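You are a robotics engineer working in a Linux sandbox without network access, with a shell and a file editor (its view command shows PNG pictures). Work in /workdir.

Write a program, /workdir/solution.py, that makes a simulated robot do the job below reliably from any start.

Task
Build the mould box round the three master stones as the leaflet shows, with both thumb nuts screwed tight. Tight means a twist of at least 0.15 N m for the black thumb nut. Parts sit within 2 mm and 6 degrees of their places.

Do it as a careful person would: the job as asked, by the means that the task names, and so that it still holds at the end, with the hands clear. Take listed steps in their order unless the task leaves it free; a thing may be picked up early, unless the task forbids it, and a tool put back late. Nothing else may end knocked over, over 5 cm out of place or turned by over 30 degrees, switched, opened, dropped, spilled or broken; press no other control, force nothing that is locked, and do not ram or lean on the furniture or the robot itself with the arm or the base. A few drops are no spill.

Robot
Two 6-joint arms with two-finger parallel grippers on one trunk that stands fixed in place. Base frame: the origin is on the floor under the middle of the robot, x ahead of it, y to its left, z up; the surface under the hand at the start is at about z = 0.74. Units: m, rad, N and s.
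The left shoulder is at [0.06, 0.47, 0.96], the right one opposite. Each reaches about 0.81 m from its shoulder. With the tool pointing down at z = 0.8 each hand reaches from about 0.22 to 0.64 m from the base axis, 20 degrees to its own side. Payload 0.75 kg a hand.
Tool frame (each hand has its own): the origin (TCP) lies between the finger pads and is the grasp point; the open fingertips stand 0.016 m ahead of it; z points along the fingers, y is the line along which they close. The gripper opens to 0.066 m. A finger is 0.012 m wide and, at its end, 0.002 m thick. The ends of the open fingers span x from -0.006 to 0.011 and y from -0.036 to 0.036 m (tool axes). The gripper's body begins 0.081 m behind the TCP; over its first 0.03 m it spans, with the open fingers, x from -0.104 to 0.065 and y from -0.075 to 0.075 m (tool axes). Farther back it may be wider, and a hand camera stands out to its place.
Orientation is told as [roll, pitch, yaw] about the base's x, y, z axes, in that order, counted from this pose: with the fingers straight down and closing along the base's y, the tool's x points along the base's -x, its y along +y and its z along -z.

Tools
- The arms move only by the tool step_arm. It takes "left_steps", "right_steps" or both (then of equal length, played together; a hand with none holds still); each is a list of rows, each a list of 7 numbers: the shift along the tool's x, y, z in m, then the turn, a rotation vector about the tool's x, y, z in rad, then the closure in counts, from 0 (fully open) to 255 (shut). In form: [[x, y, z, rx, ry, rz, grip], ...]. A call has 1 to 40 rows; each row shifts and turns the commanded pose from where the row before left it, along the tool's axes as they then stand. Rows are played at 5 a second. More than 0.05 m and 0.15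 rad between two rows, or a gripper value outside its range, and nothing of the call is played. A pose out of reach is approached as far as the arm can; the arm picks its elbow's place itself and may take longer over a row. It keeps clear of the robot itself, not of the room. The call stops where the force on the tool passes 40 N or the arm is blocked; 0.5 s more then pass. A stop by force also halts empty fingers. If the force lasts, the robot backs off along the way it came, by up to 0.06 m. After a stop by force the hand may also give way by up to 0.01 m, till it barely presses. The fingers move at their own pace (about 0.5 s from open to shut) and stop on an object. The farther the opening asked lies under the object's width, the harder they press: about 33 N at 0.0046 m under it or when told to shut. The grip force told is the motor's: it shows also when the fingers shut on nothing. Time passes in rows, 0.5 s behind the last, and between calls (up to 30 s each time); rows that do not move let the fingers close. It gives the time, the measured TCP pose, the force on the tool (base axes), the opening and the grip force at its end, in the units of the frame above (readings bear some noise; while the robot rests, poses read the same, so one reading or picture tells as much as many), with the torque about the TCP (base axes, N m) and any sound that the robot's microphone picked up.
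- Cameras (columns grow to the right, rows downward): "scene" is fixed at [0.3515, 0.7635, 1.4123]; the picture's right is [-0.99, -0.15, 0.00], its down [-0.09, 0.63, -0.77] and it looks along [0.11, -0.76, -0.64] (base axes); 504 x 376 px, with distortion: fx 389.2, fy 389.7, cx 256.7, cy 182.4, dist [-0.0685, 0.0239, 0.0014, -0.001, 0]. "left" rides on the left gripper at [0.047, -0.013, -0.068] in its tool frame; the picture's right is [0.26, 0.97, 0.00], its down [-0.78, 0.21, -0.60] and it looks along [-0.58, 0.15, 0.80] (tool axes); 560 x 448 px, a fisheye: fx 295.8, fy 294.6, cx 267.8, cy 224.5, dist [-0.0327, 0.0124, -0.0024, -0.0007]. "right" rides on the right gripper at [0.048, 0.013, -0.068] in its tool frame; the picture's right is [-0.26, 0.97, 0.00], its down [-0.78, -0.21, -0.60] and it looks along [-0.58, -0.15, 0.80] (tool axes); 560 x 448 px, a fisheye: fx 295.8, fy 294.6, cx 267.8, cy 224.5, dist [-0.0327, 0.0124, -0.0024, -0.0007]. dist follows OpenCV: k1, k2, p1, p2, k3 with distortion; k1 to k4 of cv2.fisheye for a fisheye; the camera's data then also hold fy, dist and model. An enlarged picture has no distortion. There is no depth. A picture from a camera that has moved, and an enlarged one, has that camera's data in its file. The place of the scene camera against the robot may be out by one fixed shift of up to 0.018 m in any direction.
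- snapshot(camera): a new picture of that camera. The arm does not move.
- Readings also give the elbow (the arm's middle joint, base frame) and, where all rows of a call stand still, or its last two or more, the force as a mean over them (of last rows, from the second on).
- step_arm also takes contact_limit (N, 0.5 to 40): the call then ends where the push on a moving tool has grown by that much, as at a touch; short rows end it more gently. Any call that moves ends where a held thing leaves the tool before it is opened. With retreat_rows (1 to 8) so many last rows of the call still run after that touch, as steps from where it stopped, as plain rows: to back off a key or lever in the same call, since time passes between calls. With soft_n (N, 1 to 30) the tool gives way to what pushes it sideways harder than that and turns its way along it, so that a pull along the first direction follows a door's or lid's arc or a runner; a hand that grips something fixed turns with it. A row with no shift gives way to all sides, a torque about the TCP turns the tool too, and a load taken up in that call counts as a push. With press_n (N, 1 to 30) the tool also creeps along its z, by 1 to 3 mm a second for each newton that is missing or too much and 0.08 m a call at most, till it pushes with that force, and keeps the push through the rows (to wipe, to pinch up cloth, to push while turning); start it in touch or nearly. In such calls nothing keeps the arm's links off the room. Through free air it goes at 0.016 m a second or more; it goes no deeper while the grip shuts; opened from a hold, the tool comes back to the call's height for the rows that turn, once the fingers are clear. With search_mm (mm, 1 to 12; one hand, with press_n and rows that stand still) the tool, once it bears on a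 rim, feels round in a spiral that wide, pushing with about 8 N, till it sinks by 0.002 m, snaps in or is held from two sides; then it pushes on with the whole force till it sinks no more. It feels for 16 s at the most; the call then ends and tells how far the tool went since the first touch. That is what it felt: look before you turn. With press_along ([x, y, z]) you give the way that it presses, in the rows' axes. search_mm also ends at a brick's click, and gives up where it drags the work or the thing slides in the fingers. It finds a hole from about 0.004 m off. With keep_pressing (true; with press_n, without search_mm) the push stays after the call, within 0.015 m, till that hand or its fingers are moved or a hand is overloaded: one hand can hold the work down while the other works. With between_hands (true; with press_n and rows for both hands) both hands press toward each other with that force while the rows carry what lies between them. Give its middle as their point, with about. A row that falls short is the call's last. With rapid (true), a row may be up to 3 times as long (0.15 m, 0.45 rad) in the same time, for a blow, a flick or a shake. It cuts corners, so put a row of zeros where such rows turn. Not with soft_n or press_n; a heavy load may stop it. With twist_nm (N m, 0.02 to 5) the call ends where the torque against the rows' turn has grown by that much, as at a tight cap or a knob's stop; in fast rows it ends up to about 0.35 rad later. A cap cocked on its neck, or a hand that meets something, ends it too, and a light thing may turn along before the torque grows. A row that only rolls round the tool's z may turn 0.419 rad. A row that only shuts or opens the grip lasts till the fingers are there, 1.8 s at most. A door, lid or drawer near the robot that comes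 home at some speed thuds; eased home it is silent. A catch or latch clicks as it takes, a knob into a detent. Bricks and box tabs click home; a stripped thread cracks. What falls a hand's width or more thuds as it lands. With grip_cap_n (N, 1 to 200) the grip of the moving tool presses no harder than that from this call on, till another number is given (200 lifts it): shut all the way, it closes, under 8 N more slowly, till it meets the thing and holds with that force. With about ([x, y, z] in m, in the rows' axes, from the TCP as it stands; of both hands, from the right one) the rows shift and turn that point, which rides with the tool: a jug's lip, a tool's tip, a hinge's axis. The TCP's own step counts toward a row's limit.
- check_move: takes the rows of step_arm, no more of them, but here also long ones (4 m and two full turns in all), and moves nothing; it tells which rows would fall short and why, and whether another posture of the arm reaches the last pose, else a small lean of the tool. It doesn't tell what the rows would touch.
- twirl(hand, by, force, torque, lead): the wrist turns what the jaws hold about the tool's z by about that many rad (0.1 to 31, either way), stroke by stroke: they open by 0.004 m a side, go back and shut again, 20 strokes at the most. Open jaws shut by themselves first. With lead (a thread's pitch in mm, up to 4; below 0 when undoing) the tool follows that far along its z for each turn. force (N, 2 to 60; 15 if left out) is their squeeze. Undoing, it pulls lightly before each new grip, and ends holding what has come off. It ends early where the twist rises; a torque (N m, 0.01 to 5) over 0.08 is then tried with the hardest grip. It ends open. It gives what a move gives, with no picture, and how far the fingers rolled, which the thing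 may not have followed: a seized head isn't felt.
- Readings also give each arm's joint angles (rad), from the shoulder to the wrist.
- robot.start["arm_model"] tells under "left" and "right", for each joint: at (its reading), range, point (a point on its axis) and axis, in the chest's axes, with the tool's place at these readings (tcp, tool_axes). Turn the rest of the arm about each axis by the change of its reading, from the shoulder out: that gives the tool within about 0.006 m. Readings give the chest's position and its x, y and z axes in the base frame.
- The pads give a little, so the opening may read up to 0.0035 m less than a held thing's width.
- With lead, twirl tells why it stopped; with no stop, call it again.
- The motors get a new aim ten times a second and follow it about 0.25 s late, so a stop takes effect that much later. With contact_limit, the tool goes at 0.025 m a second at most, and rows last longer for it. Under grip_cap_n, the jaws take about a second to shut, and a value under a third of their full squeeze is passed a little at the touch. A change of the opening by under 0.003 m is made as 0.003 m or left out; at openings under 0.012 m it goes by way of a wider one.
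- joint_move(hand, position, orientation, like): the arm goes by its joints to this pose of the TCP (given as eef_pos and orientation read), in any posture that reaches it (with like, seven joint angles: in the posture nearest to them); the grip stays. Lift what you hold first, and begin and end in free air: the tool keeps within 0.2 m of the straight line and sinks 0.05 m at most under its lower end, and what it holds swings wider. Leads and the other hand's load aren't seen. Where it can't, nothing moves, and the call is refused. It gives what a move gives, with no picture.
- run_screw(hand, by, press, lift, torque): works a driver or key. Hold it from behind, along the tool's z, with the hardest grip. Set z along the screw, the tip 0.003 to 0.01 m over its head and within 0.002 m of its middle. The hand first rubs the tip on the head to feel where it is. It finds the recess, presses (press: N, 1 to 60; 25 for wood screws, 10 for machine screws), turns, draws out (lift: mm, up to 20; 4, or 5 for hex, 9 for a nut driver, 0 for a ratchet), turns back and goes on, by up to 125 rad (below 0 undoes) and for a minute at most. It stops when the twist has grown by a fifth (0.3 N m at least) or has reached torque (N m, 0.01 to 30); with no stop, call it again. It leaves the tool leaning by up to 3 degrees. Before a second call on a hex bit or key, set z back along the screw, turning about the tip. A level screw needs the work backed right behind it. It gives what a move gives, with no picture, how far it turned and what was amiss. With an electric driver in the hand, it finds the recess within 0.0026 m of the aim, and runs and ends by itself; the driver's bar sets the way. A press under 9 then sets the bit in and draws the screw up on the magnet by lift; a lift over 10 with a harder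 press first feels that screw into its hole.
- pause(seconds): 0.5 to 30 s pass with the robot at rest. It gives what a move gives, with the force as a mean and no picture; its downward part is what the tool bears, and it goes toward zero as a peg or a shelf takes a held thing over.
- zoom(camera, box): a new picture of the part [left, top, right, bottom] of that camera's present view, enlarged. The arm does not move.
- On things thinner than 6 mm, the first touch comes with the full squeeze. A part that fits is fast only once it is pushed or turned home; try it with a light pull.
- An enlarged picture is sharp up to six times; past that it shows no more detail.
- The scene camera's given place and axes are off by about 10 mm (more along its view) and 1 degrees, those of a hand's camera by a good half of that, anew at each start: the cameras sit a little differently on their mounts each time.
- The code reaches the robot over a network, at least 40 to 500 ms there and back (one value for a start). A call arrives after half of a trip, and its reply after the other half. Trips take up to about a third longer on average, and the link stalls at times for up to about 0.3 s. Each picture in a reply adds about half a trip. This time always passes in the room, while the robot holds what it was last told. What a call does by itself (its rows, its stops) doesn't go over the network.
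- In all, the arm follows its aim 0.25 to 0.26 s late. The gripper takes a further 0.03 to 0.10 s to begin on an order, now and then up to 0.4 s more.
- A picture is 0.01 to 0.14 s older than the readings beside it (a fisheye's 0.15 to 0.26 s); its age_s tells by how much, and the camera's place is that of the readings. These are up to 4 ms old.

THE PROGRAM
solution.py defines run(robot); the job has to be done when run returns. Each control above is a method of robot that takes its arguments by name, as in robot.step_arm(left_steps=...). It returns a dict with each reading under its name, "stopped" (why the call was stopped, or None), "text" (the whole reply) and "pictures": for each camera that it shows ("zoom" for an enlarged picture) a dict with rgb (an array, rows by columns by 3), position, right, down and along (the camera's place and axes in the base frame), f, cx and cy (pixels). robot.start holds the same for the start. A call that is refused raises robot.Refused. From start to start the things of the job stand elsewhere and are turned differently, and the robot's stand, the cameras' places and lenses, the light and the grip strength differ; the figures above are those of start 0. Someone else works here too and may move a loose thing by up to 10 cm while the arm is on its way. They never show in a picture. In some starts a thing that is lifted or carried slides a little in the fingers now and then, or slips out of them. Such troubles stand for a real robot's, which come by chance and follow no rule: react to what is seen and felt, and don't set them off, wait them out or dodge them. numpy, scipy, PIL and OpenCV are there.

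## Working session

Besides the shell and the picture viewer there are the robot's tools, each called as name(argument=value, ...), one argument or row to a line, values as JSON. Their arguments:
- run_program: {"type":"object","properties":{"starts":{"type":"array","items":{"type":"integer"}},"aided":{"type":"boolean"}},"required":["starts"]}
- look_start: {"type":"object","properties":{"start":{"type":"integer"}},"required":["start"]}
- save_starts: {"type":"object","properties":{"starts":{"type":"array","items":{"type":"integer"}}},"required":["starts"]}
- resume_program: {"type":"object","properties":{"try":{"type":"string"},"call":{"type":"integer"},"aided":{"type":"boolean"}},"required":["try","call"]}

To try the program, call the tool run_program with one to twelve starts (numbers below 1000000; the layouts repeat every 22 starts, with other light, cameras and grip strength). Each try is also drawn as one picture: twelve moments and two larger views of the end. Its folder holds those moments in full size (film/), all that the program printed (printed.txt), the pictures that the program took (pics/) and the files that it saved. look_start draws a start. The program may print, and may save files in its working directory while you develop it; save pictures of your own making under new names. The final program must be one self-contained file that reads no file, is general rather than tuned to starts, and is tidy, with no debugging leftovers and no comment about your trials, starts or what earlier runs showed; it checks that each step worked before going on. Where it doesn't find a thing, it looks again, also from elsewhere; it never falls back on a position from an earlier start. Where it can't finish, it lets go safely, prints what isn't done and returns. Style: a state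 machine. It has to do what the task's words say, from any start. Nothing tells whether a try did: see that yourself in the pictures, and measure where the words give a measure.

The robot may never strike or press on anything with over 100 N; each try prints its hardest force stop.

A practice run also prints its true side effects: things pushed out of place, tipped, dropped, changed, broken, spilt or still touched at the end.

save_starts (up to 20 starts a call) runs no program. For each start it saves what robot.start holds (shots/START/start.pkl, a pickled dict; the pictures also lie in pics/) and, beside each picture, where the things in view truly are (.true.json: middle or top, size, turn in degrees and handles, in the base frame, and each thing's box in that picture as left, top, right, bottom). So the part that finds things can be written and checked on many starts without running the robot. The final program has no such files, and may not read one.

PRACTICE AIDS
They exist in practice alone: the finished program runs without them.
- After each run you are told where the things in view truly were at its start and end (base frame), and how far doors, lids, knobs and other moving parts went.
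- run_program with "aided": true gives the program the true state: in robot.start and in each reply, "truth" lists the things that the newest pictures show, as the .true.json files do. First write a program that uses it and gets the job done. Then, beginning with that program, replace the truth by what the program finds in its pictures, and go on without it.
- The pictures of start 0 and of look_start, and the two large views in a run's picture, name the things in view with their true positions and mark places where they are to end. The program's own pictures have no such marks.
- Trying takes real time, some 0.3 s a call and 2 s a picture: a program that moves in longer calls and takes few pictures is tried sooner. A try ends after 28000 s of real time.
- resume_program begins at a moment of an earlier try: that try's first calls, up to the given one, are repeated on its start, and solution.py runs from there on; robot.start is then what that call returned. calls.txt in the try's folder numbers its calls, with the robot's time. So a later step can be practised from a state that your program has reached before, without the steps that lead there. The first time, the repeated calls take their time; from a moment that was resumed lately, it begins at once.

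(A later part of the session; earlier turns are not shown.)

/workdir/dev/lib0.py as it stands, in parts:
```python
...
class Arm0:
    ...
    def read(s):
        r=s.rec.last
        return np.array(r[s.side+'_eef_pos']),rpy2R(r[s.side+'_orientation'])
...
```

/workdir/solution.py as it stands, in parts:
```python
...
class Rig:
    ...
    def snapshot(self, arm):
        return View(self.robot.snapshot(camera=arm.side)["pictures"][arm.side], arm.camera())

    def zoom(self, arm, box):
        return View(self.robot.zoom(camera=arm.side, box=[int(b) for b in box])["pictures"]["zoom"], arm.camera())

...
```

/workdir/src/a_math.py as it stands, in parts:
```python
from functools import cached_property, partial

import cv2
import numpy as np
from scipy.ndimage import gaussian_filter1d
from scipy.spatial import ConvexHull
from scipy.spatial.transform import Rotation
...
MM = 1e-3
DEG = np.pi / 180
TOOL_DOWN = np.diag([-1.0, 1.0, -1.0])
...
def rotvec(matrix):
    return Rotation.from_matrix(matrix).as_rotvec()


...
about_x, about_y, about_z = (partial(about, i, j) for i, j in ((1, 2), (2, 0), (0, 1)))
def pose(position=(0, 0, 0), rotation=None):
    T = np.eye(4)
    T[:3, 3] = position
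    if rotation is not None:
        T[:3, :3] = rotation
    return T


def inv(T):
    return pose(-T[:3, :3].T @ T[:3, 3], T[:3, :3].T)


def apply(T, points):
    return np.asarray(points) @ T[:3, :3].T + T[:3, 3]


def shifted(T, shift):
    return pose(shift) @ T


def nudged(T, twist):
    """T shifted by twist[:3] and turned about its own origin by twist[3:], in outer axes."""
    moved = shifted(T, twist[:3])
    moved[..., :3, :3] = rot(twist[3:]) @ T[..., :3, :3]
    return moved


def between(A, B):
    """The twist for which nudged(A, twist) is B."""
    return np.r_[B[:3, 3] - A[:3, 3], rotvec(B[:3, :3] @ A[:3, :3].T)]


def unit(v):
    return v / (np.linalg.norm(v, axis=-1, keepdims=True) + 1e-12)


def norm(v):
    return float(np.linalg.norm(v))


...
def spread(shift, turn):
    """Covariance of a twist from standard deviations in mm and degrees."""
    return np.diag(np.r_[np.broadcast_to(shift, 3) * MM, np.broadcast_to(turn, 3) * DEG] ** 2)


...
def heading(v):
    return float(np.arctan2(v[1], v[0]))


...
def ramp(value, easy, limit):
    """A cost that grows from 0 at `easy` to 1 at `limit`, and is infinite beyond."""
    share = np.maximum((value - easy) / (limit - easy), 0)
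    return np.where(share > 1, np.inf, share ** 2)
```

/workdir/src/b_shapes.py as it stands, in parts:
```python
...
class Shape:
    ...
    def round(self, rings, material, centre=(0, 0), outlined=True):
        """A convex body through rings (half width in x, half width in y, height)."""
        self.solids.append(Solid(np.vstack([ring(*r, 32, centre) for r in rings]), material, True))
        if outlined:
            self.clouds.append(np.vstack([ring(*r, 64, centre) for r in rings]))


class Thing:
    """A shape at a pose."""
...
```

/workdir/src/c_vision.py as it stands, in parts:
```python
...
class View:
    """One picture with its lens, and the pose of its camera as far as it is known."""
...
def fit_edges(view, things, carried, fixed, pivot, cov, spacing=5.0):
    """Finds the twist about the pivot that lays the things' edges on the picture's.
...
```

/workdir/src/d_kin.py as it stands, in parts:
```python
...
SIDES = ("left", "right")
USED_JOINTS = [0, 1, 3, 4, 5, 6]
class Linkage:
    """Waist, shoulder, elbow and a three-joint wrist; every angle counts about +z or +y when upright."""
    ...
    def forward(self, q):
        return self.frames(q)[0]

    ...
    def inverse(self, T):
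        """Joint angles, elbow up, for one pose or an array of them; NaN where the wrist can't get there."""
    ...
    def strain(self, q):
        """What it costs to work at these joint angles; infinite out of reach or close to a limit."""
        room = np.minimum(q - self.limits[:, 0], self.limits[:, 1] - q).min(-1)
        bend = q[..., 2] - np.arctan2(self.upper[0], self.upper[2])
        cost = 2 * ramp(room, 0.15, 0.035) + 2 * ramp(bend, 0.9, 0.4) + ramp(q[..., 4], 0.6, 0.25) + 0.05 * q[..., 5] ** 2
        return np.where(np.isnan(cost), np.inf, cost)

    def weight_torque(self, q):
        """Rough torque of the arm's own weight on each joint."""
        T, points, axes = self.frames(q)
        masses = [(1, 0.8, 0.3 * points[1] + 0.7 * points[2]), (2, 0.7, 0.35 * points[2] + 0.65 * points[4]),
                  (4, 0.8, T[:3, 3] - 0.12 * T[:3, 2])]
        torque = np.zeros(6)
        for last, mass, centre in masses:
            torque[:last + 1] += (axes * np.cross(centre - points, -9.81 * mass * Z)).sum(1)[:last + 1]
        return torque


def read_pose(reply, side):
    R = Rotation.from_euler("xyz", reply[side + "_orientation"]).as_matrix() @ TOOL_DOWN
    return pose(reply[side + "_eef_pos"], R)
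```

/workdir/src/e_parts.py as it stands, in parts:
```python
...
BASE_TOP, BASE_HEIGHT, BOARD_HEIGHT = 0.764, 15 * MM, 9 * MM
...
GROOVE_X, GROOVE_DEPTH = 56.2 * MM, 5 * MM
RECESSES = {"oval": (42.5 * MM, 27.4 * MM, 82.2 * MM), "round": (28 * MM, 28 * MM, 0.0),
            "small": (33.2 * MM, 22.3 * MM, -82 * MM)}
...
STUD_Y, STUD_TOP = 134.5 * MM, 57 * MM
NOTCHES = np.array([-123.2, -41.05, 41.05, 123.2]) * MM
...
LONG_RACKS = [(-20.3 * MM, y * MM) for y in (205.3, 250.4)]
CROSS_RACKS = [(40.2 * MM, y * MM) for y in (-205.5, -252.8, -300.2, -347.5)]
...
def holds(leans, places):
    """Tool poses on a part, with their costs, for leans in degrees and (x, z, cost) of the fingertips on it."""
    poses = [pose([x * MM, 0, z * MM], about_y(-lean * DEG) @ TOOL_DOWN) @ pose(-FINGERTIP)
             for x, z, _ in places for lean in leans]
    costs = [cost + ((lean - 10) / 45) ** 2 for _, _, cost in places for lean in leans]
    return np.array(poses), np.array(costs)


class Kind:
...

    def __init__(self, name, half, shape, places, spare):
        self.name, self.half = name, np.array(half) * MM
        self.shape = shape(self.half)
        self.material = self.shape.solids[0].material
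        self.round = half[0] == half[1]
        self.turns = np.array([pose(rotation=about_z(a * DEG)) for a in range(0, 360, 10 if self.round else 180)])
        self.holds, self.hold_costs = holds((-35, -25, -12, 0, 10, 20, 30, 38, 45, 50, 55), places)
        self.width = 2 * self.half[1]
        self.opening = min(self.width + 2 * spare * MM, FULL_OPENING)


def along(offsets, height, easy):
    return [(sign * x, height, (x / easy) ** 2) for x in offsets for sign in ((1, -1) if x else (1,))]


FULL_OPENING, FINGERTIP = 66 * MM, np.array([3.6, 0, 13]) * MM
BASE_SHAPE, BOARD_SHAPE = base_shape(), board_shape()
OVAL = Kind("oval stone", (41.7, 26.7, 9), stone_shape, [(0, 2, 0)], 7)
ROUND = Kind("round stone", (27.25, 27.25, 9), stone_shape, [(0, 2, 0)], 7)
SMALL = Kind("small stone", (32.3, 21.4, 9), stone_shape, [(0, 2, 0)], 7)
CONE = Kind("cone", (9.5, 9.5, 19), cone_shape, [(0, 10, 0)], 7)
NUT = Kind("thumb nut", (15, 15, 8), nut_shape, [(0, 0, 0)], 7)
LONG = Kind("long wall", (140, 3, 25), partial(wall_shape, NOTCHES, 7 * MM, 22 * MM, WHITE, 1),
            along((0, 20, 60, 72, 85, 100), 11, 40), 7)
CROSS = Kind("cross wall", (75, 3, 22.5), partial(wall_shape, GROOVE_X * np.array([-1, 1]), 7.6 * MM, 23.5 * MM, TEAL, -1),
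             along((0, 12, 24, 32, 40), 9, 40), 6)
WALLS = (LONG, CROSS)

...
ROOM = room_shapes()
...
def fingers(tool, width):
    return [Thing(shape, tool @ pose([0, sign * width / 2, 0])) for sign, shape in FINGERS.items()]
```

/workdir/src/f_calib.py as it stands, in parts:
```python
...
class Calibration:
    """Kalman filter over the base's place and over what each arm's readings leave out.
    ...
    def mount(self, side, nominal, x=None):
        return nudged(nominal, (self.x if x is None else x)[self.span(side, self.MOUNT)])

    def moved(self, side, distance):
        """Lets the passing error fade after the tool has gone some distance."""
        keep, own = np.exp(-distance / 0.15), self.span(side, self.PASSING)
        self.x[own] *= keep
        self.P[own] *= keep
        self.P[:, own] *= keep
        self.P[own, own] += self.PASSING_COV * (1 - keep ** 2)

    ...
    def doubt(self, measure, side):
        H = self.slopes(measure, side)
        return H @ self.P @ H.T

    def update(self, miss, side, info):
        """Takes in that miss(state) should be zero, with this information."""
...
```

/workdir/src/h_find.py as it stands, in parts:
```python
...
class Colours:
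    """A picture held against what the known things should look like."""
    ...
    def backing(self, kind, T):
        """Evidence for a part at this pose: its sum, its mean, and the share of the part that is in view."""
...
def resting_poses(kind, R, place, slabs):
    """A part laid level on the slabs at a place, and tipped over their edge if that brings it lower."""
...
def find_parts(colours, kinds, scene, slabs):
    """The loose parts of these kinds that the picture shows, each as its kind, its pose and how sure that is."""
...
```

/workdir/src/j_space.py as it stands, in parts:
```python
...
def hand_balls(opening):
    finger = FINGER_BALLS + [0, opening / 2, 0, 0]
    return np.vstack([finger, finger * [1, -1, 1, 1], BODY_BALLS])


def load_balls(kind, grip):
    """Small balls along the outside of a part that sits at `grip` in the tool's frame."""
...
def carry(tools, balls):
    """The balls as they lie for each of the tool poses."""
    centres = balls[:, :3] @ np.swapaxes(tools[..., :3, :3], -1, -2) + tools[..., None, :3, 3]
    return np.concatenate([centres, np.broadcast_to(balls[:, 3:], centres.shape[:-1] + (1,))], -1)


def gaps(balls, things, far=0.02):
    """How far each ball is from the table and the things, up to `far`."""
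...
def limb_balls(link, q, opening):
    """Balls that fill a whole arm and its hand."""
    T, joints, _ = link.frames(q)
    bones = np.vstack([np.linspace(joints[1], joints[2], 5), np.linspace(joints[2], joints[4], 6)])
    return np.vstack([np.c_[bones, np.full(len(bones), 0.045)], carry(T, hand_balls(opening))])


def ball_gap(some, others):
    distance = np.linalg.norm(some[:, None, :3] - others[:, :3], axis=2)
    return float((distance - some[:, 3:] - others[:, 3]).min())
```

View /workdir/pics/m1.png

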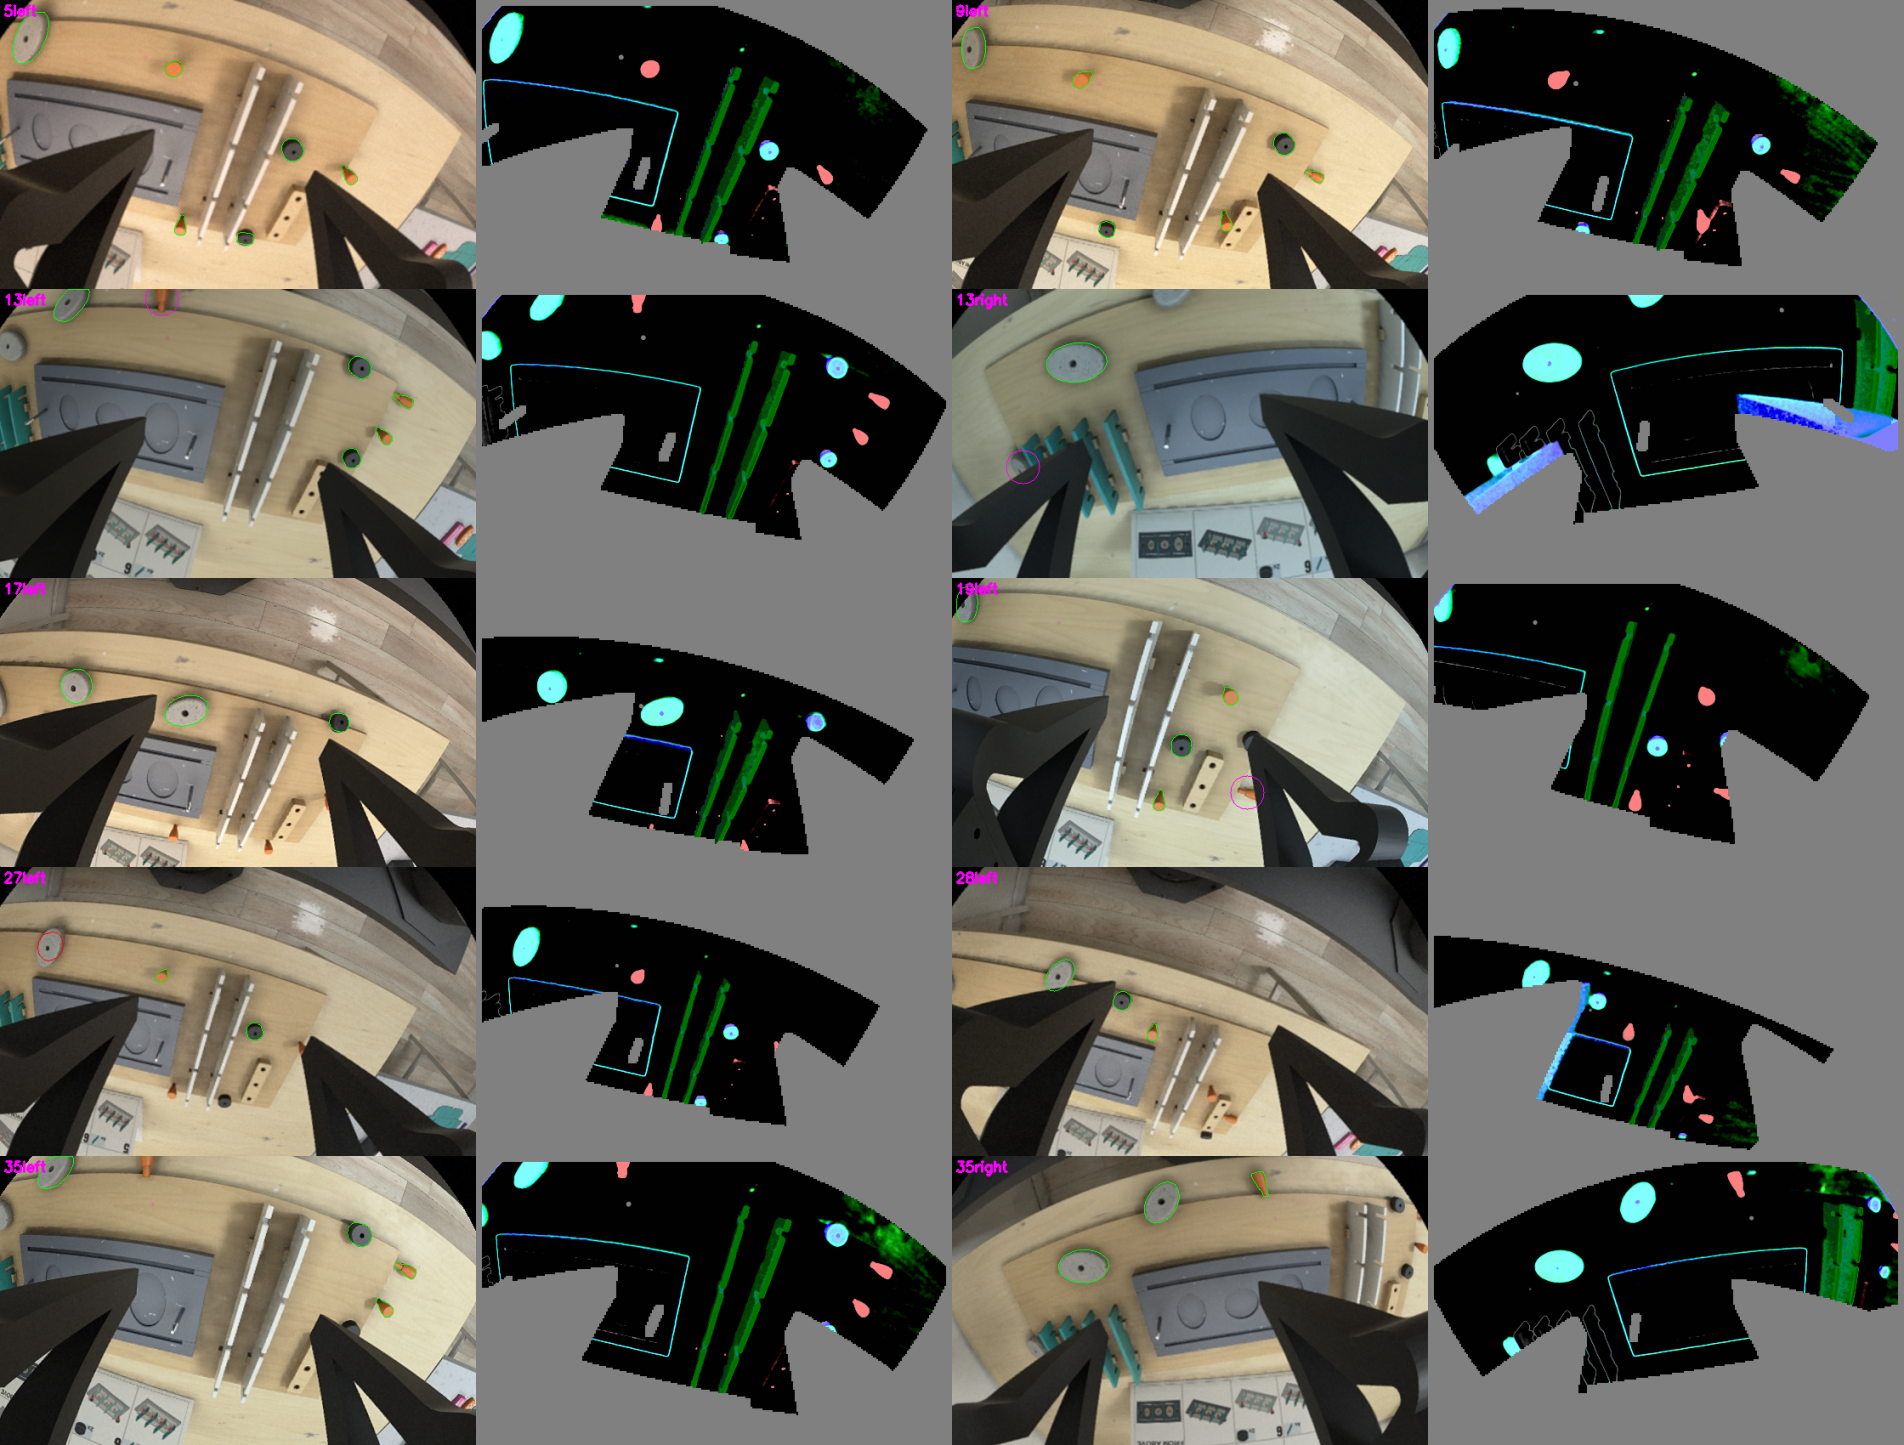

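```bash
cd /workdir; cat > src/g_arm.py <<'E'

# ---------------------------------------------------------------- moving an arm

ROW_SHIFT, ROW_TURN = 0.045, 0.14


class Arm:
    """One arm: what it last read, where it is told to be, the play of its joints and what it holds."""

    def __init__(self, start, side, link, calibration):
        self.side, self.link, self.calibration = side, link, calibration
        self.sign = 1 if side == "left" else -1
        self.read = read_pose(start, side)
        self.take(start)
        self.aim, self.opening = self.read, FULL_OPENING
        self.nominal_mount = inv(self.read) @ View(start["pictures"][side]).told
        self.extra_sag, self.extra_drag, self.sag_doubt = np.zeros(6), np.zeros(6), np.full(6, 3e-3 ** 2)
        self.part = self.grip = None
        self.parked, self.finger_fits = False, 0

    def take(self, reply):
        self.width = reply[self.side + "_width"]
        self.torque = np.array(reply[self.side + "_ft_torque"])
        self.q = np.array(reply[self.side + "_joint angles"])[USED_JOINTS] * self.link.signs
        self.take_pose(read_pose(reply, self.side))

    def take_pose(self, read):
        change = between(self.read, read)
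        self.calibration.moved(self.side, norm(change[:3]) + 0.1 * norm(change[3:]))
        self.read, fine = read, self.link.inverse(read)
        if np.abs(fine - self.q).max() < 0.03:
            self.q = fine

    @property
    def tool(self):
        return self.calibration.tool(self.side, self.q, self.read)

    def camera(self, x=None):
        calibration = self.calibration
        return calibration.tool(self.side, self.q, self.read, x) @ calibration.mount(self.side, self.nominal_mount, x)

    def joints_for(self, T):
        return self.calibration.joints_for(self.side, T)

    def pose_at(self, q):
        return self.calibration.tool(self.side, q, self.link.forward(q))

    def play(self, q):
        """How far each joint sags from its command, and how far friction holds it back."""
        torque = self.link.weight_torque(q, self.part.kind.mass if self.part else 0)
        sag = np.array([0, 3.5, 4, 0.4, -1.3, 0]) + np.array([0, 2.7, 1, 10, 7, 0]) * torque
        drag = np.array([3, 12, 3.5, 3.7, 4.5, 2.7]) + np.array([0, 1.1, 1.2, 3, 7, 0]) * np.abs(torque)
        return sag * 1e-3 + self.extra_sag, np.maximum(drag * 1e-3 + self.extra_drag, 1e-3)

    def learn(self, start, goal, way):
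        """Corrects sag and friction by where a free move came to rest."""
        miss = np.clip(self.q - goal, -0.012, 0.012)
        self.sag_doubt = np.minimum(self.sag_doubt + 0.6e-3 ** 2 + norm(goal - start) * 3e-3 ** 2, 3e-3 ** 2)
        gain = np.abs(way) * self.sag_doubt / (self.sag_doubt + 3e-3 ** 2)
        self.extra_sag = np.clip(self.extra_sag + gain * miss, -0.015, 0.015)
        self.extra_drag = np.clip(self.extra_drag - 0.15 * way * miss, -0.008, 0.012)
        self.sag_doubt *= 1 - gain

    def command(self, q, way):
        """The pose to ask for, so that joints which move in the given ways come to rest at q."""
        sag, drag = self.play(q)
        return self.link.forward(q - sag + drag * way)

    def rows(self, T):
        """As many rows as it takes to get the commanded pose to T."""
        start, twist, rows = self.aim, between(self.aim, T), []
        count = int(max(norm(twist[:3]) / ROW_SHIFT, norm(twist[3:]) / ROW_TURN)) + 1
        for i in range(count):
            aim = nudged(start, twist * (i + 1) / count)
            step, self.aim = inv(self.aim) @ aim, aim
            rows.append([*step[:3, 3].tolist(), *rotvec(step[:3, :3]).tolist(), 255 * (1 - self.opening / FULL_OPENING)])
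        return rows

    def rows_through(self, path):
        """Rows through the joint readings of a path, with the play taken up beforehand and let out after."""
        ways = np.clip(np.diff(np.vstack([self.q, path]), axis=0) / 0.0007, -1, 1)
        rows = self.rows(self.command(self.q, 0.8 * ways[0]))
        for q, way in zip(path, ways):
            rows += self.rows(self.command(q, way))
        return rows + self.rows(self.aim) + self.rows(self.command(path[-1], 0)), ways[-1]
E
cat > src/i_rig.py <<'E'

# ---------------------------------------------------------------- the robot as a whole


class Setback(Exception):
    """A step didn't work out, and the job has to be looked at afresh."""


class Rig:
    """Both arms and their cameras."""

    def __init__(self, robot):
        self.robot = robot
        links = {side: Linkage(robot.start, side) for side in SIDES}
        self.calibration = Calibration(links)
        self.arms = [Arm(robot.start, side, links[side], self.calibration) for side in SIDES]

    def other(self, arm):
        return self.arms[arm is self.arms[0]]

    def take(self, reply):
        for arm in self.arms:
            arm.take(reply)
        return reply

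    def play(self, arm, rows, **options):
        for first in range(0, len(rows), 40):
            reply = self.take(self.robot.step_arm(**{arm.side + "_steps": rows[first:first + 40]}, **options))
            if reply["stopped"]:
                log("STOPPED", reply["stopped"], reply["text"][-300:])  #D
                arm.aim = arm.command(arm.q, 0)
                arm.synced = False
                raise Setback(f"the {arm.side} arm was stopped")

    def follow(self, arm, path, free=True):
        """Moves through joint readings; a free move also teaches the play of the joints."""
        if np.isnan(path).any():
            raise Setback(f"the {arm.side} arm can't reach there")
        start = arm.q
        rows, way = arm.rows_through(path)
        self.play(arm, rows)
        if free:
            arm.learn(start, path[-1], way)

    def line(self, arm, *goals, free=True, pace=12 * MM):
        """Moves the tool in straight lines through poses."""
        tools, start = [], arm.tool
        for goal in goals:
            twist = between(start, goal)
            count = int(max(norm(twist[:3]) / pace, norm(twist[3:]) / 0.08)) + 1
            tools += [nudged(start, twist * (i + 1) / count) for i in range(count)]
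            start = goal
        self.follow(arm, arm.joints_for(np.array(tools)), free)

    def set_fingers(self, arm, opening, **options):
        arm.opening = float(opening)
        self.play(arm, arm.rows(arm.aim) + arm.rows(arm.aim), **options)

    def sync(self, arm):
        """Makes the commanded pose known by a move by joints to where the arm stands."""
        T = arm.command(arm.q, 0)
        angles = Rotation.from_matrix(T[:3, :3] @ TOOL_DOWN).as_euler("xyz")
        self.take(self.robot.joint_move(hand=arm.side, position=T[:3, 3].tolist(), orientation=angles.tolist()))
        arm.aim, arm.synced = T, True

    def picture(self, arm, box=None):
        """The view of a hand's camera, or an enlarged part of it."""
        if box is None:
            view = View(self.robot.snapshot(camera=arm.side)["pictures"][arm.side])
        else:
            view = View(self.robot.zoom(camera=arm.side, box=[int(b) for b in box])["pictures"]["zoom"])
        arm.take_pose(view.told @ inv(arm.nominal_mount))
        view.cam = arm.camera()
        return view

    def correct(self, arm, view, things, hiders, seen_at, slack, least):
        """Corrects the calibration by where things show; seen_at(state) is where their frame would seem to be."""
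        calibration, eye = self.calibration, view.cam[:3, 3]
        frame = seen_at(calibration.x)
        anchor = shifted(frame, eye - frame[:3, 3])
        offset = inv(frame) @ anchor
        cov = calibration.doubt(lambda x: between(anchor, seen_at(x) @ offset), arm.side)
        fit = fit_edges(view, things, [], hiders, eye, cov * 1.5 + slack, spacing=4.0)
        fit.taken = fit.count >= 40 and fit.score > least
        if fit.taken:
            found = nudged(anchor, fit.twist)
            info = np.linalg.inv(np.linalg.inv(fit.info + np.eye(6)) + slack)
            calibration.update(lambda x: between(found, seen_at(x) @ offset), arm.side, info)
        view.cam = arm.camera()
        return fit

    def locate(self, arm, view, things, hiders):
        """Corrects the calibration by a picture of things that are one with the base."""
        view.cam = expected = arm.camera()
        return self.correct(arm, view, things, hiders, lambda x: expected @ inv(arm.camera(x)) @ self.calibration.base(x),
                            spread(0.1, 0.03), 0.35)

    def align_fingers(self, arm, view):
        """Corrects the camera's mount by where the fingers show."""
        view.cam = expected = arm.camera()
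        fit = self.correct(arm, view, fingers(arm.tool, arm.width), [],
                           lambda x: expected @ inv(self.calibration.mount(arm.side, arm.nominal_mount, x)), spread(0.6, 0.25), 0.5)
        arm.finger_fits += fit.taken
        log("fingers", arm.side, fit)  #D
E
cat > src/k_bench.py <<'E'

# ---------------------------------------------------------------- what is known of the bench


class Seat:
    """Where a part belongs on the base, and the heights over that place at which it meets a rim."""

    def __init__(self, kind, name, place, rims, yaw=0.0):
        self.kind, self.name, self.rims = kind, name, np.array(rims) * MM
        self.local = pose(place, about_z(yaw))


def all_seats():
    """The seats, step by step in the leaflet's order."""
    ends = ("left", "right")
    return [[Seat(kind, kind.name, [0, y, 4 * MM], [5]) for kind, (_, _, y) in zip(STONES, RECESSES.values())],
            [Seat(CONE, f"cone of the {name} stone", [0, y, 19.5 * MM], [12.5]) for name, (_, _, y) in RECESSES.items()],
            [Seat(LONG, f"{name} long wall", [x, 0, 20 * MM], [5], np.pi / 2)
             for name, x in (("far", GROOVE_X), ("near", -GROOVE_X))],
            [Seat(CROSS, f"cross wall {i + 1}", [0, y, 22.5 * MM], [45, 22.5]) for i, y in enumerate(NOTCHES[::-1])],
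            [Seat(NUT, f"{name} thumb nut", [0, y, 59 * MM], [6]) for name, y in zip(ends, (STUD_Y, -STUD_Y))]]


class Part:
    """A part of the kit: its pose, unless it is lost or held, and the seat that it is in."""

    def __init__(self, kind):
        self.kind, self.shape = kind, kind.shape
        self.T = self.seat = self.local = None
        self.sureness, self.tries, self.tight = 0.0, 0, False


def alike(kind, T, reference):
    """Of the poses in which a part looks as it does at T, the one nearest to the reference."""
    if kind is NUT and T[:3, 2] @ reference[:3, 2] < 0:
        T = T @ pose(rotation=about_x(np.pi))
    M = T[:3, :3].T @ reference[:3, :3]
    angle = np.arctan2(M[1, 0] - M[0, 1], M[0, 0] + M[1, 1])
    return T @ pose(rotation=about_z(angle if kind.round else np.pi * np.round(angle / np.pi)))


def refine(views, thing, hiders, pivot, cov):
    """Fits one thing's pose to pictures in turn; gives the pose and the share of its edges that showed."""
    T, scores = thing.T, []
    for view in views:
        fit = fit_edges(view, [Thing(thing.shape, T)], [], hiders, pivot, cov, spacing=3.0)
        keep(view, fit)  #D
        if fit.count >= 20:
            scores.append(fit.score)
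        if fit.count >= 20 and fit.score > 0.25:
            T = nudged(pose(pivot), fit.twist) @ pose(-pivot) @ T
            pivot = pivot + fit.twist[:3]
            cov = np.linalg.inv(np.linalg.inv(cov) + fit.info / 4)
    return T, float(np.mean(scores)) if scores else 0.0


class Bench:
    """The base, the board and the parts, as the cameras have shown them."""

    def __init__(self, rig):
        self.rig, self.board = rig, None
        self.steps = all_seats()
        self.parts = [Part(seat.kind) for step in self.steps for seat in step]

    @property
    def base(self):
        return self.rig.calibration.base()

    def of_kind(self, kind):
        return [part for part in self.parts if part.kind is kind]

    def occupant(self, seat):
        return next((part for part in self.parts if part.seat is seat), None)

    def lay_out(self):
        """Takes the board to lie square under the base, with the walls in their racks."""
        self.board = self.base
        for kind, racks in ((LONG, LONG_RACKS), (CROSS, CROSS_RACKS)):
            for part, place in zip(self.of_kind(kind), racks):
                part.T = self.board @ pose([*place, kind.half[2] - BASE_HEIGHT])

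    def slabs(self):
        return [Thing(BOARD_SHAPE, self.board), Thing(BASE_SHAPE, self.base)]

    def things(self, without=()):
        """Everything on the table whose place is known."""
        if self.board is None:
            return []
        for part in self.parts:
            if part.seat:
                part.T = self.base @ part.local
        room = [Thing(thing.shape, self.board @ thing.T) for thing in ROOM]
        return self.slabs() + room + [part for part in self.parts if part.T is not None and part not in without]

    def hand_things(self, arm):
        tool = arm.tool
        return fingers(tool, arm.width) + ([Thing(arm.part.shape, tool @ arm.grip)] if arm.part else [])

    def seat_pose(self, seat):
        """Where a seat truly is, going by the parts that form it."""
        local = seat.local.copy()
        seated = [part for part in self.parts if part.seat]
        if seat.kind is CONE:
            for stone in seated:
                if stone.kind in STONES and abs(stone.local[1, 3] - local[1, 3]) < 0.02:
                    local[:2, 3] = stone.local[:2, 3]
        walls = [part.local for part in seated if part.kind is LONG]
        if seat.kind is CROSS and walls:
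            local[:2, 3] += np.clip(np.mean([apply(wall, [0, 0, 0.015])[:2] for wall in walls], 0), -MM, MM)
        return self.base @ local

    def locate(self, arm, view, whole_kit=False):
        """Corrects the calibration by the base and what sits in it; tells whether the base showed."""
        things = self.things()
        anchors = things[1:2] + [part for part in self.parts if part.seat and part.kind is not NUT]
        if whole_kit:
            anchors += things[:1] + [part for part in self.parts if part.kind in WALLS]
        fit = self.rig.locate(arm, view, anchors, [t for t in things if t not in anchors] + self.hand_things(arm))
        log("locate", fit, self.rig.calibration.x[:3] * 1e3)  #D
        keep(view, fit)  #D
        if whole_kit:
            self.lay_out()
        return fit.taken

    def colours(self, arm, view, without):
        other = self.rig.other(arm)
        scene = self.things(without) + self.hand_things(arm)
        return Colours(view, scene, self.board, limb_balls(other.link, other.q, other.width)), scene

    def scan(self, arm, view, kinds):
        """Brings the loose parts of these kinds up to date with a picture; gives those that it showed."""
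        held = [each.part for each in self.rig.arms]
        loose = [part for part in self.parts if part.kind in kinds and not part.seat and part not in held]
        colours, scene = self.colours(arm, view, loose)
        for part in loose:
            if part.T is not None:
                _, mean, share = colours.backing(part.kind, part.T)
                if share > 0.6 and mean < -0.3:
                    part.T = None
        shown = []
        for kind, T, sureness in find_parts(colours, {part.kind for part in loose}, scene, self.slabs()) if loose else ():
            log("found", kind.name, T, sureness)  #D
            rivals = [part for part in loose if part.T is not None and part not in shown
                      and part.kind.material == kind.material and norm(part.T[:3, 3] - T[:3, 3]) < 0.02]
            if any(part.sureness > sureness and part.kind is not kind for part in rivals):
                continue
            free = [part for part in loose if part.kind is kind and part not in shown]
            part = min(free, key=lambda p: (p not in rivals, p.T is not None, p.sureness), default=None)
            if part is None or part.T is not None and part.sureness > sureness * (1.3 if part in rivals else 1):
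                continue
            for rival in rivals:
                rival.T = None
            part.T, part.sureness = T, sureness
            shown.append(part)
        return shown
E
cat > src/l_plan.py <<'E'

# ---------------------------------------------------------------- planning

SURE_GAP, LEAST_GAP = 8 * MM, 2 * MM
LEG_COST, SEAT_COST, NO_WAY = 2.0, 1.5, 1e3


def natural(arm, position, lean=0.0, turn=0.0):
    """A tool pose that leans away from the shoulder, or in a direction turned from that."""
    return pose(position, about_z(heading(np.asarray(position) - arm.link.shoulder) + turn) @ about_y(-lean) @ TOOL_DOWN)


def raised(tools, height):
    """Tool poses lifted as nearly upward as the open fingers allow."""
    closing = tools[..., :3, 1]
    lifted = tools.copy()
    lifted[..., :3, 3] += height * unit(Z - closing * closing[..., 2:])
    return lifted


def hold_costs(arm, kind, T, holds, things):
    """What it costs an arm to take or set down a part at T, for each hold and each turn that leaves it alike."""
    tools = (T @ kind.turns)[None] @ holds[:, None]
    cost = ramp(np.abs(tools[..., 2, 1]), 0, 0.65) + ramp(-tools[..., 2, 2], 0.75, 0.35)
    for height, weight in ((0, 1), (0.05, 0.2)):
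        cost = cost + weight * arm.link.strain(arm.joints_for(raised(tools, height)))
    open_ = np.isfinite(cost)
    balls = hand_balls(kind.opening)
    gap = np.min([gaps(carry(raised(tools[open_], height), balls), things) for height in (0, 0.01, 0.022, 0.04)], 0)
    gap[:, balls[:, 2] > 10 * MM] += 3 * MM
    cost[open_] += 2 * ramp(gap.min(1), SURE_GAP, LEAST_GAP)
    own = gaps(carry(shifted(holds, Z), BODY_BALLS), [Thing(kind.shape, pose(Z))]).min(1)
    return cost + ramp(own, SURE_GAP, LEAST_GAP)[:, None]


class Station:
    """A pose at which a part can rest, with what each hold of each arm costs there."""

    def __init__(self, bench, kind, T, seat=None, without=()):
        self.kind, self.T, self.seat = kind, T, seat
        self.things = bench.things([*without, bench.occupant(seat)] if seat else without)
        self.tables = np.array([hold_costs(arm, kind, T, kind.holds, self.things) for arm in bench.rig.arms])
        self.costs = self.tables.min(2)


class Leg:
    """One carry: the arm, the part, the tool's pose on the part, the part's pose as taken, and where it goes."""

    def __init__(self, arm, part, hold, start, station):
        self.arm, self.part, self.hold, self.start, self.station = arm, part, hold, start, station


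def free_spots(bench, kind):
    """Poses at which a part can be laid on the board between the base and the robot."""
    if kind in WALLS:
        return []
    if kind is CONE:
        turns = [about_z(angle * DEG) @ about_y(79 * DEG) for angle in range(0, 360, 45)]
    else:
        turns = [about_z(angle * DEG) for angle in ((0,) if kind.round else (0, 30, 60, 90, 120, 150))]
    things, spots = bench.things(), []
    for y in np.arange(-0.16, 0.17, 0.04):
        for R in turns:
            place = apply(bench.board, [-0.128, y, 0])[:2]
            T = resting_poses(kind, bench.board[:3, :3] @ R, place, bench.slabs()[:1])[0]
            if gaps(carry(shifted(T, 9 * MM * Z), load_balls(kind, pose())), things).min() > 6 * MM:
                spots.append(T)
    return spots


def relays(bench, kind, seats):
    """Stations at which one hand can leave a part for another hold."""
    empty = [seat for seat in seats if seat.kind is kind and kind is not NUT and not bench.occupant(seat)]
    return ([Station(bench, kind, bench.seat_pose(seat), seat) for seat in empty]
            + [Station(bench, kind, T) for T in free_spots(bench, kind)])


def cheapest_way(start, goal, stops, hold_cost):
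    """The cost of the best chain of carries from one station to another, and its first arm, hold and stop."""
    stations = [start, goal] + [stop for stop in stops if stop.seat is None or stop.seat is not goal.seat]
    costs = np.array([station.costs for station in stations])
    legs = costs[:, None] + costs[None] + hold_cost
    links = legs.min((2, 3)) + LEG_COST + SEAT_COST * np.array([station.seat is not None for station in stations])
    rest = np.where(np.arange(len(stations)) == 1, 0, np.inf)
    for _ in range(3):
        rest = np.minimum(rest, (links + rest).min(1))
    total = links[0] + rest
    stop = 1 + total[1:].argmin()
    return total[stop], *np.unravel_index(legs[0, stop].argmin(), legs.shape[2:]), stations[stop]


def next_leg(bench, seats, random):
    """Shares the parts out among the seats of a step and gives the carry to do now, the hardest first."""
    best = -1.0, None
    for kind in dict.fromkeys(seat.kind for seat in seats if not bench.occupant(seat)):
        own = [seat for seat in seats if seat.kind is kind]
        parts = [part for part in bench.of_kind(kind) if part.T is not None and not (kind is NUT and part.seat)]
        own = [seat for seat in own if not (kind is NUT and bench.occupant(seat))]
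        bench.things()
        starts = [Station(bench, kind, part.T, without=[part]) for part in parts]
        goals = [Station(bench, kind, bench.seat_pose(seat), seat) for seat in own]
        biases = [kind.hold_costs + random.random((2, len(kind.holds))) * min(0.7 * part.tries, 3) for part in parts]
        stops, ways, costs = None, {}, np.zeros((len(parts), len(own)))
        for (i, part), (j, seat) in product(enumerate(parts), enumerate(own)):
            if part.seat is not seat:
                ways[i, j] = cheapest_way(starts[i], goals[j], [], biases[i])
                if ways[i, j][0] > 7:
                    stops = relays(bench, kind, seats) if stops is None else stops
                    ways[i, j] = cheapest_way(starts[i], goals[j], stops, biases[i])
                costs[i, j] = min(ways[i, j][0], NO_WAY)
        log("costs", kind.name, costs)  #D
        for i, j in zip(*linear_sum_assignment(costs)):
            if not bench.occupant(own[j]) and best[0] < costs[i, j] < NO_WAY:
                _, arm, hold, station = ways[i, j]
                start = parts[i].T @ kind.turns[starts[i].tables[arm, hold].argmin()]
                best = costs[i, j], Leg(bench.rig.arms[arm], parts[i], kind.holds[hold], start, station)
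    return best[1]


def eased(start, goal):
    """Joint readings along a straight way that begins and ends slowly."""
    count = int(np.abs((goal - start) / [0.05, 0.05, 0.06, 0.09, 0.09, 0.11]).max() * 1.3) + 1
    share = np.arange(1, count + 1) / count
    return start + (goal - start) * (share - 0.6 * np.sin(2 * np.pi * share) / (2 * np.pi))[:, None]


def free_path(arm, goal, things, other):
    """Joint readings from here to the goal that clear everything, with the shoulder raised as far as it takes."""
    balls = hand_balls(max(arm.width, arm.opening))
    if arm.part:
        balls = np.vstack([balls, load_balls(arm.part.kind, arm.grip)])
    limbs = limb_balls(other.link, other.q, other.width)

    def clearance(path):
        tools = np.array([arm.pose_at(q) for q in path])
        near = [ball_gap(limb_balls(arm.link, q, arm.width), limbs) - 0.01 for q in path[::3]]
        return min(gaps(carry(tools, balls), things).min(), *near)

    due = min(0.016, clearance([arm.q]) - MM, clearance([goal]) - MM)
    best = -np.inf, None
    for before, after in ((0, 0), (0.07, 0.07), (0.14, 0.14), (0.22, 0.22), (0.35, 0.15), (0.15, 0.35), (0.4, 0.4)):
        corners = [arm.q, arm.q - before * np.eye(6)[1], goal - after * np.eye(6)[1], goal]
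        path = np.vstack([eased(a, b) for a, b in zip(corners, corners[1:]) if a is arm.q or norm(a - b)])
        gap = clearance(np.vstack([path, (path[1:] + path[:-1]) / 2]))
        if gap >= due:
            return path
        best = max(best, (gap, path), key=lambda each: each[0])
    return best[1] if best[0] > min(due, 3 * MM) else None


def vantage(arm, point, distance, things, lean=0.0, turn=0.0):
    """A tool pose whose camera has a clear view of a point, leaning and turned about as wished; or None."""
    ray = about_y(-12 * DEG) @ Z
    offset = arm.nominal_mount[:3, 3] + ray * distance
    wishes = np.array(list(product(np.arange(-25, 51, 12.5), np.arange(-80, 81, 20)))) * DEG
    tools = np.array([natural(arm, point, *wish) @ pose(-offset) for wish in wishes])
    cost = arm.link.strain(arm.joints_for(tools)) + (((wishes - [lean, turn]) / [0.3, 0.6]) ** 2).sum(1)
    cost += ramp(gaps(carry(tools, hand_balls(FULL_OPENING)), things).min(1), 0.019, 0.012)
    return tools[cost.argmin()] if np.isfinite(cost.min()) else None
E
python3 - <<'E'
s=open('src/a_math.py').read()
s=s.replace("import cached_property, partial\n","import cached_property, partial\nfrom itertools import product\n").replace("from scipy.spatial import","from scipy.optimize import linear_sum_assignment\nfrom scipy.spatial import",1)
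open('src/a_math.py','w').write(s)
s=open('src/d_kin.py').read()
s=s.replace('''def weight_torque(self, q):
        """Rough torque of the arm's own weight on each joint."""''','''def weight_torque(self, q, load):
        """Rough torque of the arm's own weight and its load on each joint."""''').replace("(4, 0.8, T[:3, 3] - 0.12 * T[:3, 2])]","(4, 0.8, T[:3, 3] - 0.12 * T[:3, 2]), (4, 2 * load, T[:3, 3])]")
open('src/d_kin.py','w').write(s)
s=open('src/e_parts.py').read()
s=s.replace("def __init__(self, name, half, shape, places, spare):\n        self.name, self.half = name, np.array(half) * MM","def __init__(self, name, half, mass, shape, places, spare):\n        self.name, self.half, self.mass = name, np.array(half) * MM, mass")
for a,m in(("26.7, 9)",.13),("27.25, 9)",.09),("21.4, 9)",.08),("9.5, 19)",.01),("15, 8)",.02),("3, 25)",.1),("3, 22.5)",.05)): s=s.replace(a+",",a+f", {m},")
s=s.replace("WALLS = (LONG, CROSS)","STONES, WALLS = (OVAL, ROUND, SMALL), (LONG, CROSS)\nLOOSE_KINDS = (*STONES, CONE, NUT)")
s=s.replace('''def along(offsets, height, easy):
    return [(sign * x, height, (x / easy) ** 2) for x in offsets for sign in ((1, -1) if x else (1,))]''','''def along(offsets, height, best):
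    return [(x, height, ((x - best) / 40) ** 2) for x in sorted({*offsets, *(-x for x in offsets)})]''').replace("11, 40), 7)","11, 0), 7)").replace("9, 40), 6)","9, -20), 6)")
open('src/e_parts.py','w').write(s)
s=open('src/g_arm.py').read()
s=s.replace("self.parked, self.finger_fits = False, 0","self.synced, self.parked, self.finger_fits = False, False, 0")
open('src/g_arm.py','w').write(s)
E
```

```text
(no output)
```

```bash
cd /workdir; ls; ls src dev; wc -l src/*; cat dev/build.py
```

```text
dev
mont.py
pics
runs
shots
solution.py
src
start0
tools_truth.py
dev:
__pycache__
ba.py
build.py
c1.py
d1.py
e1.py
f1.py
f2.py
g0.py
g1.pkl
g1.py
g2.pkl
g2.py
g3.pkl
g3.py
g4.py
g5.pkl
g5.py
h1.pkl
h1.py
h2.py
h3.py
k1.py
kin.py
lay.py
lib0.py
load.py
m1.py
p1.py
p2.py
p3.py
p4.py
pl0.py
pl1.py
rec.py
s1.pkl
s1.py
sh.py
t0.py
tr.py
v1.py
v2.py
v3.py
x1.py
x1a.py
x1b.py
x2.py
x2a.py
x3.py
x3a.py
x3b.py
x4.py

src:
a_math.py
b_shapes.py
c_vision.py
d_kin.py
e_parts.py
f_calib.py
g_arm.py
h_find.py
i_rig.py
j_space.py
k_bench.py
l_plan.py
  122 src/a_math.py
  105 src/b_shapes.py
  267 src/c_vision.py
   79 src/d_kin.py
  172 src/e_parts.py
   78 src/f_calib.py
   85 src/g_arm.py
  180 src/h_find.py
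  104 src/i_rig.py
   71 src/j_space.py
  155 src/k_bench.py
  159 src/l_plan.py
 1577 total
import sys,glob
# usage: build.py [experiment file]  -> solution.py
parts=sorted(glob.glob('/workdir/src/[a-z]_*.py'))
txt=''.join(open(f).read().rstrip('\n')+'\n\n' for f in parts)
for f in sys.argv[1:]: txt+='\n'+open(f).read()
open('/workdir/solution.py','w').write(txt.rstrip('\n')+'\n')
```

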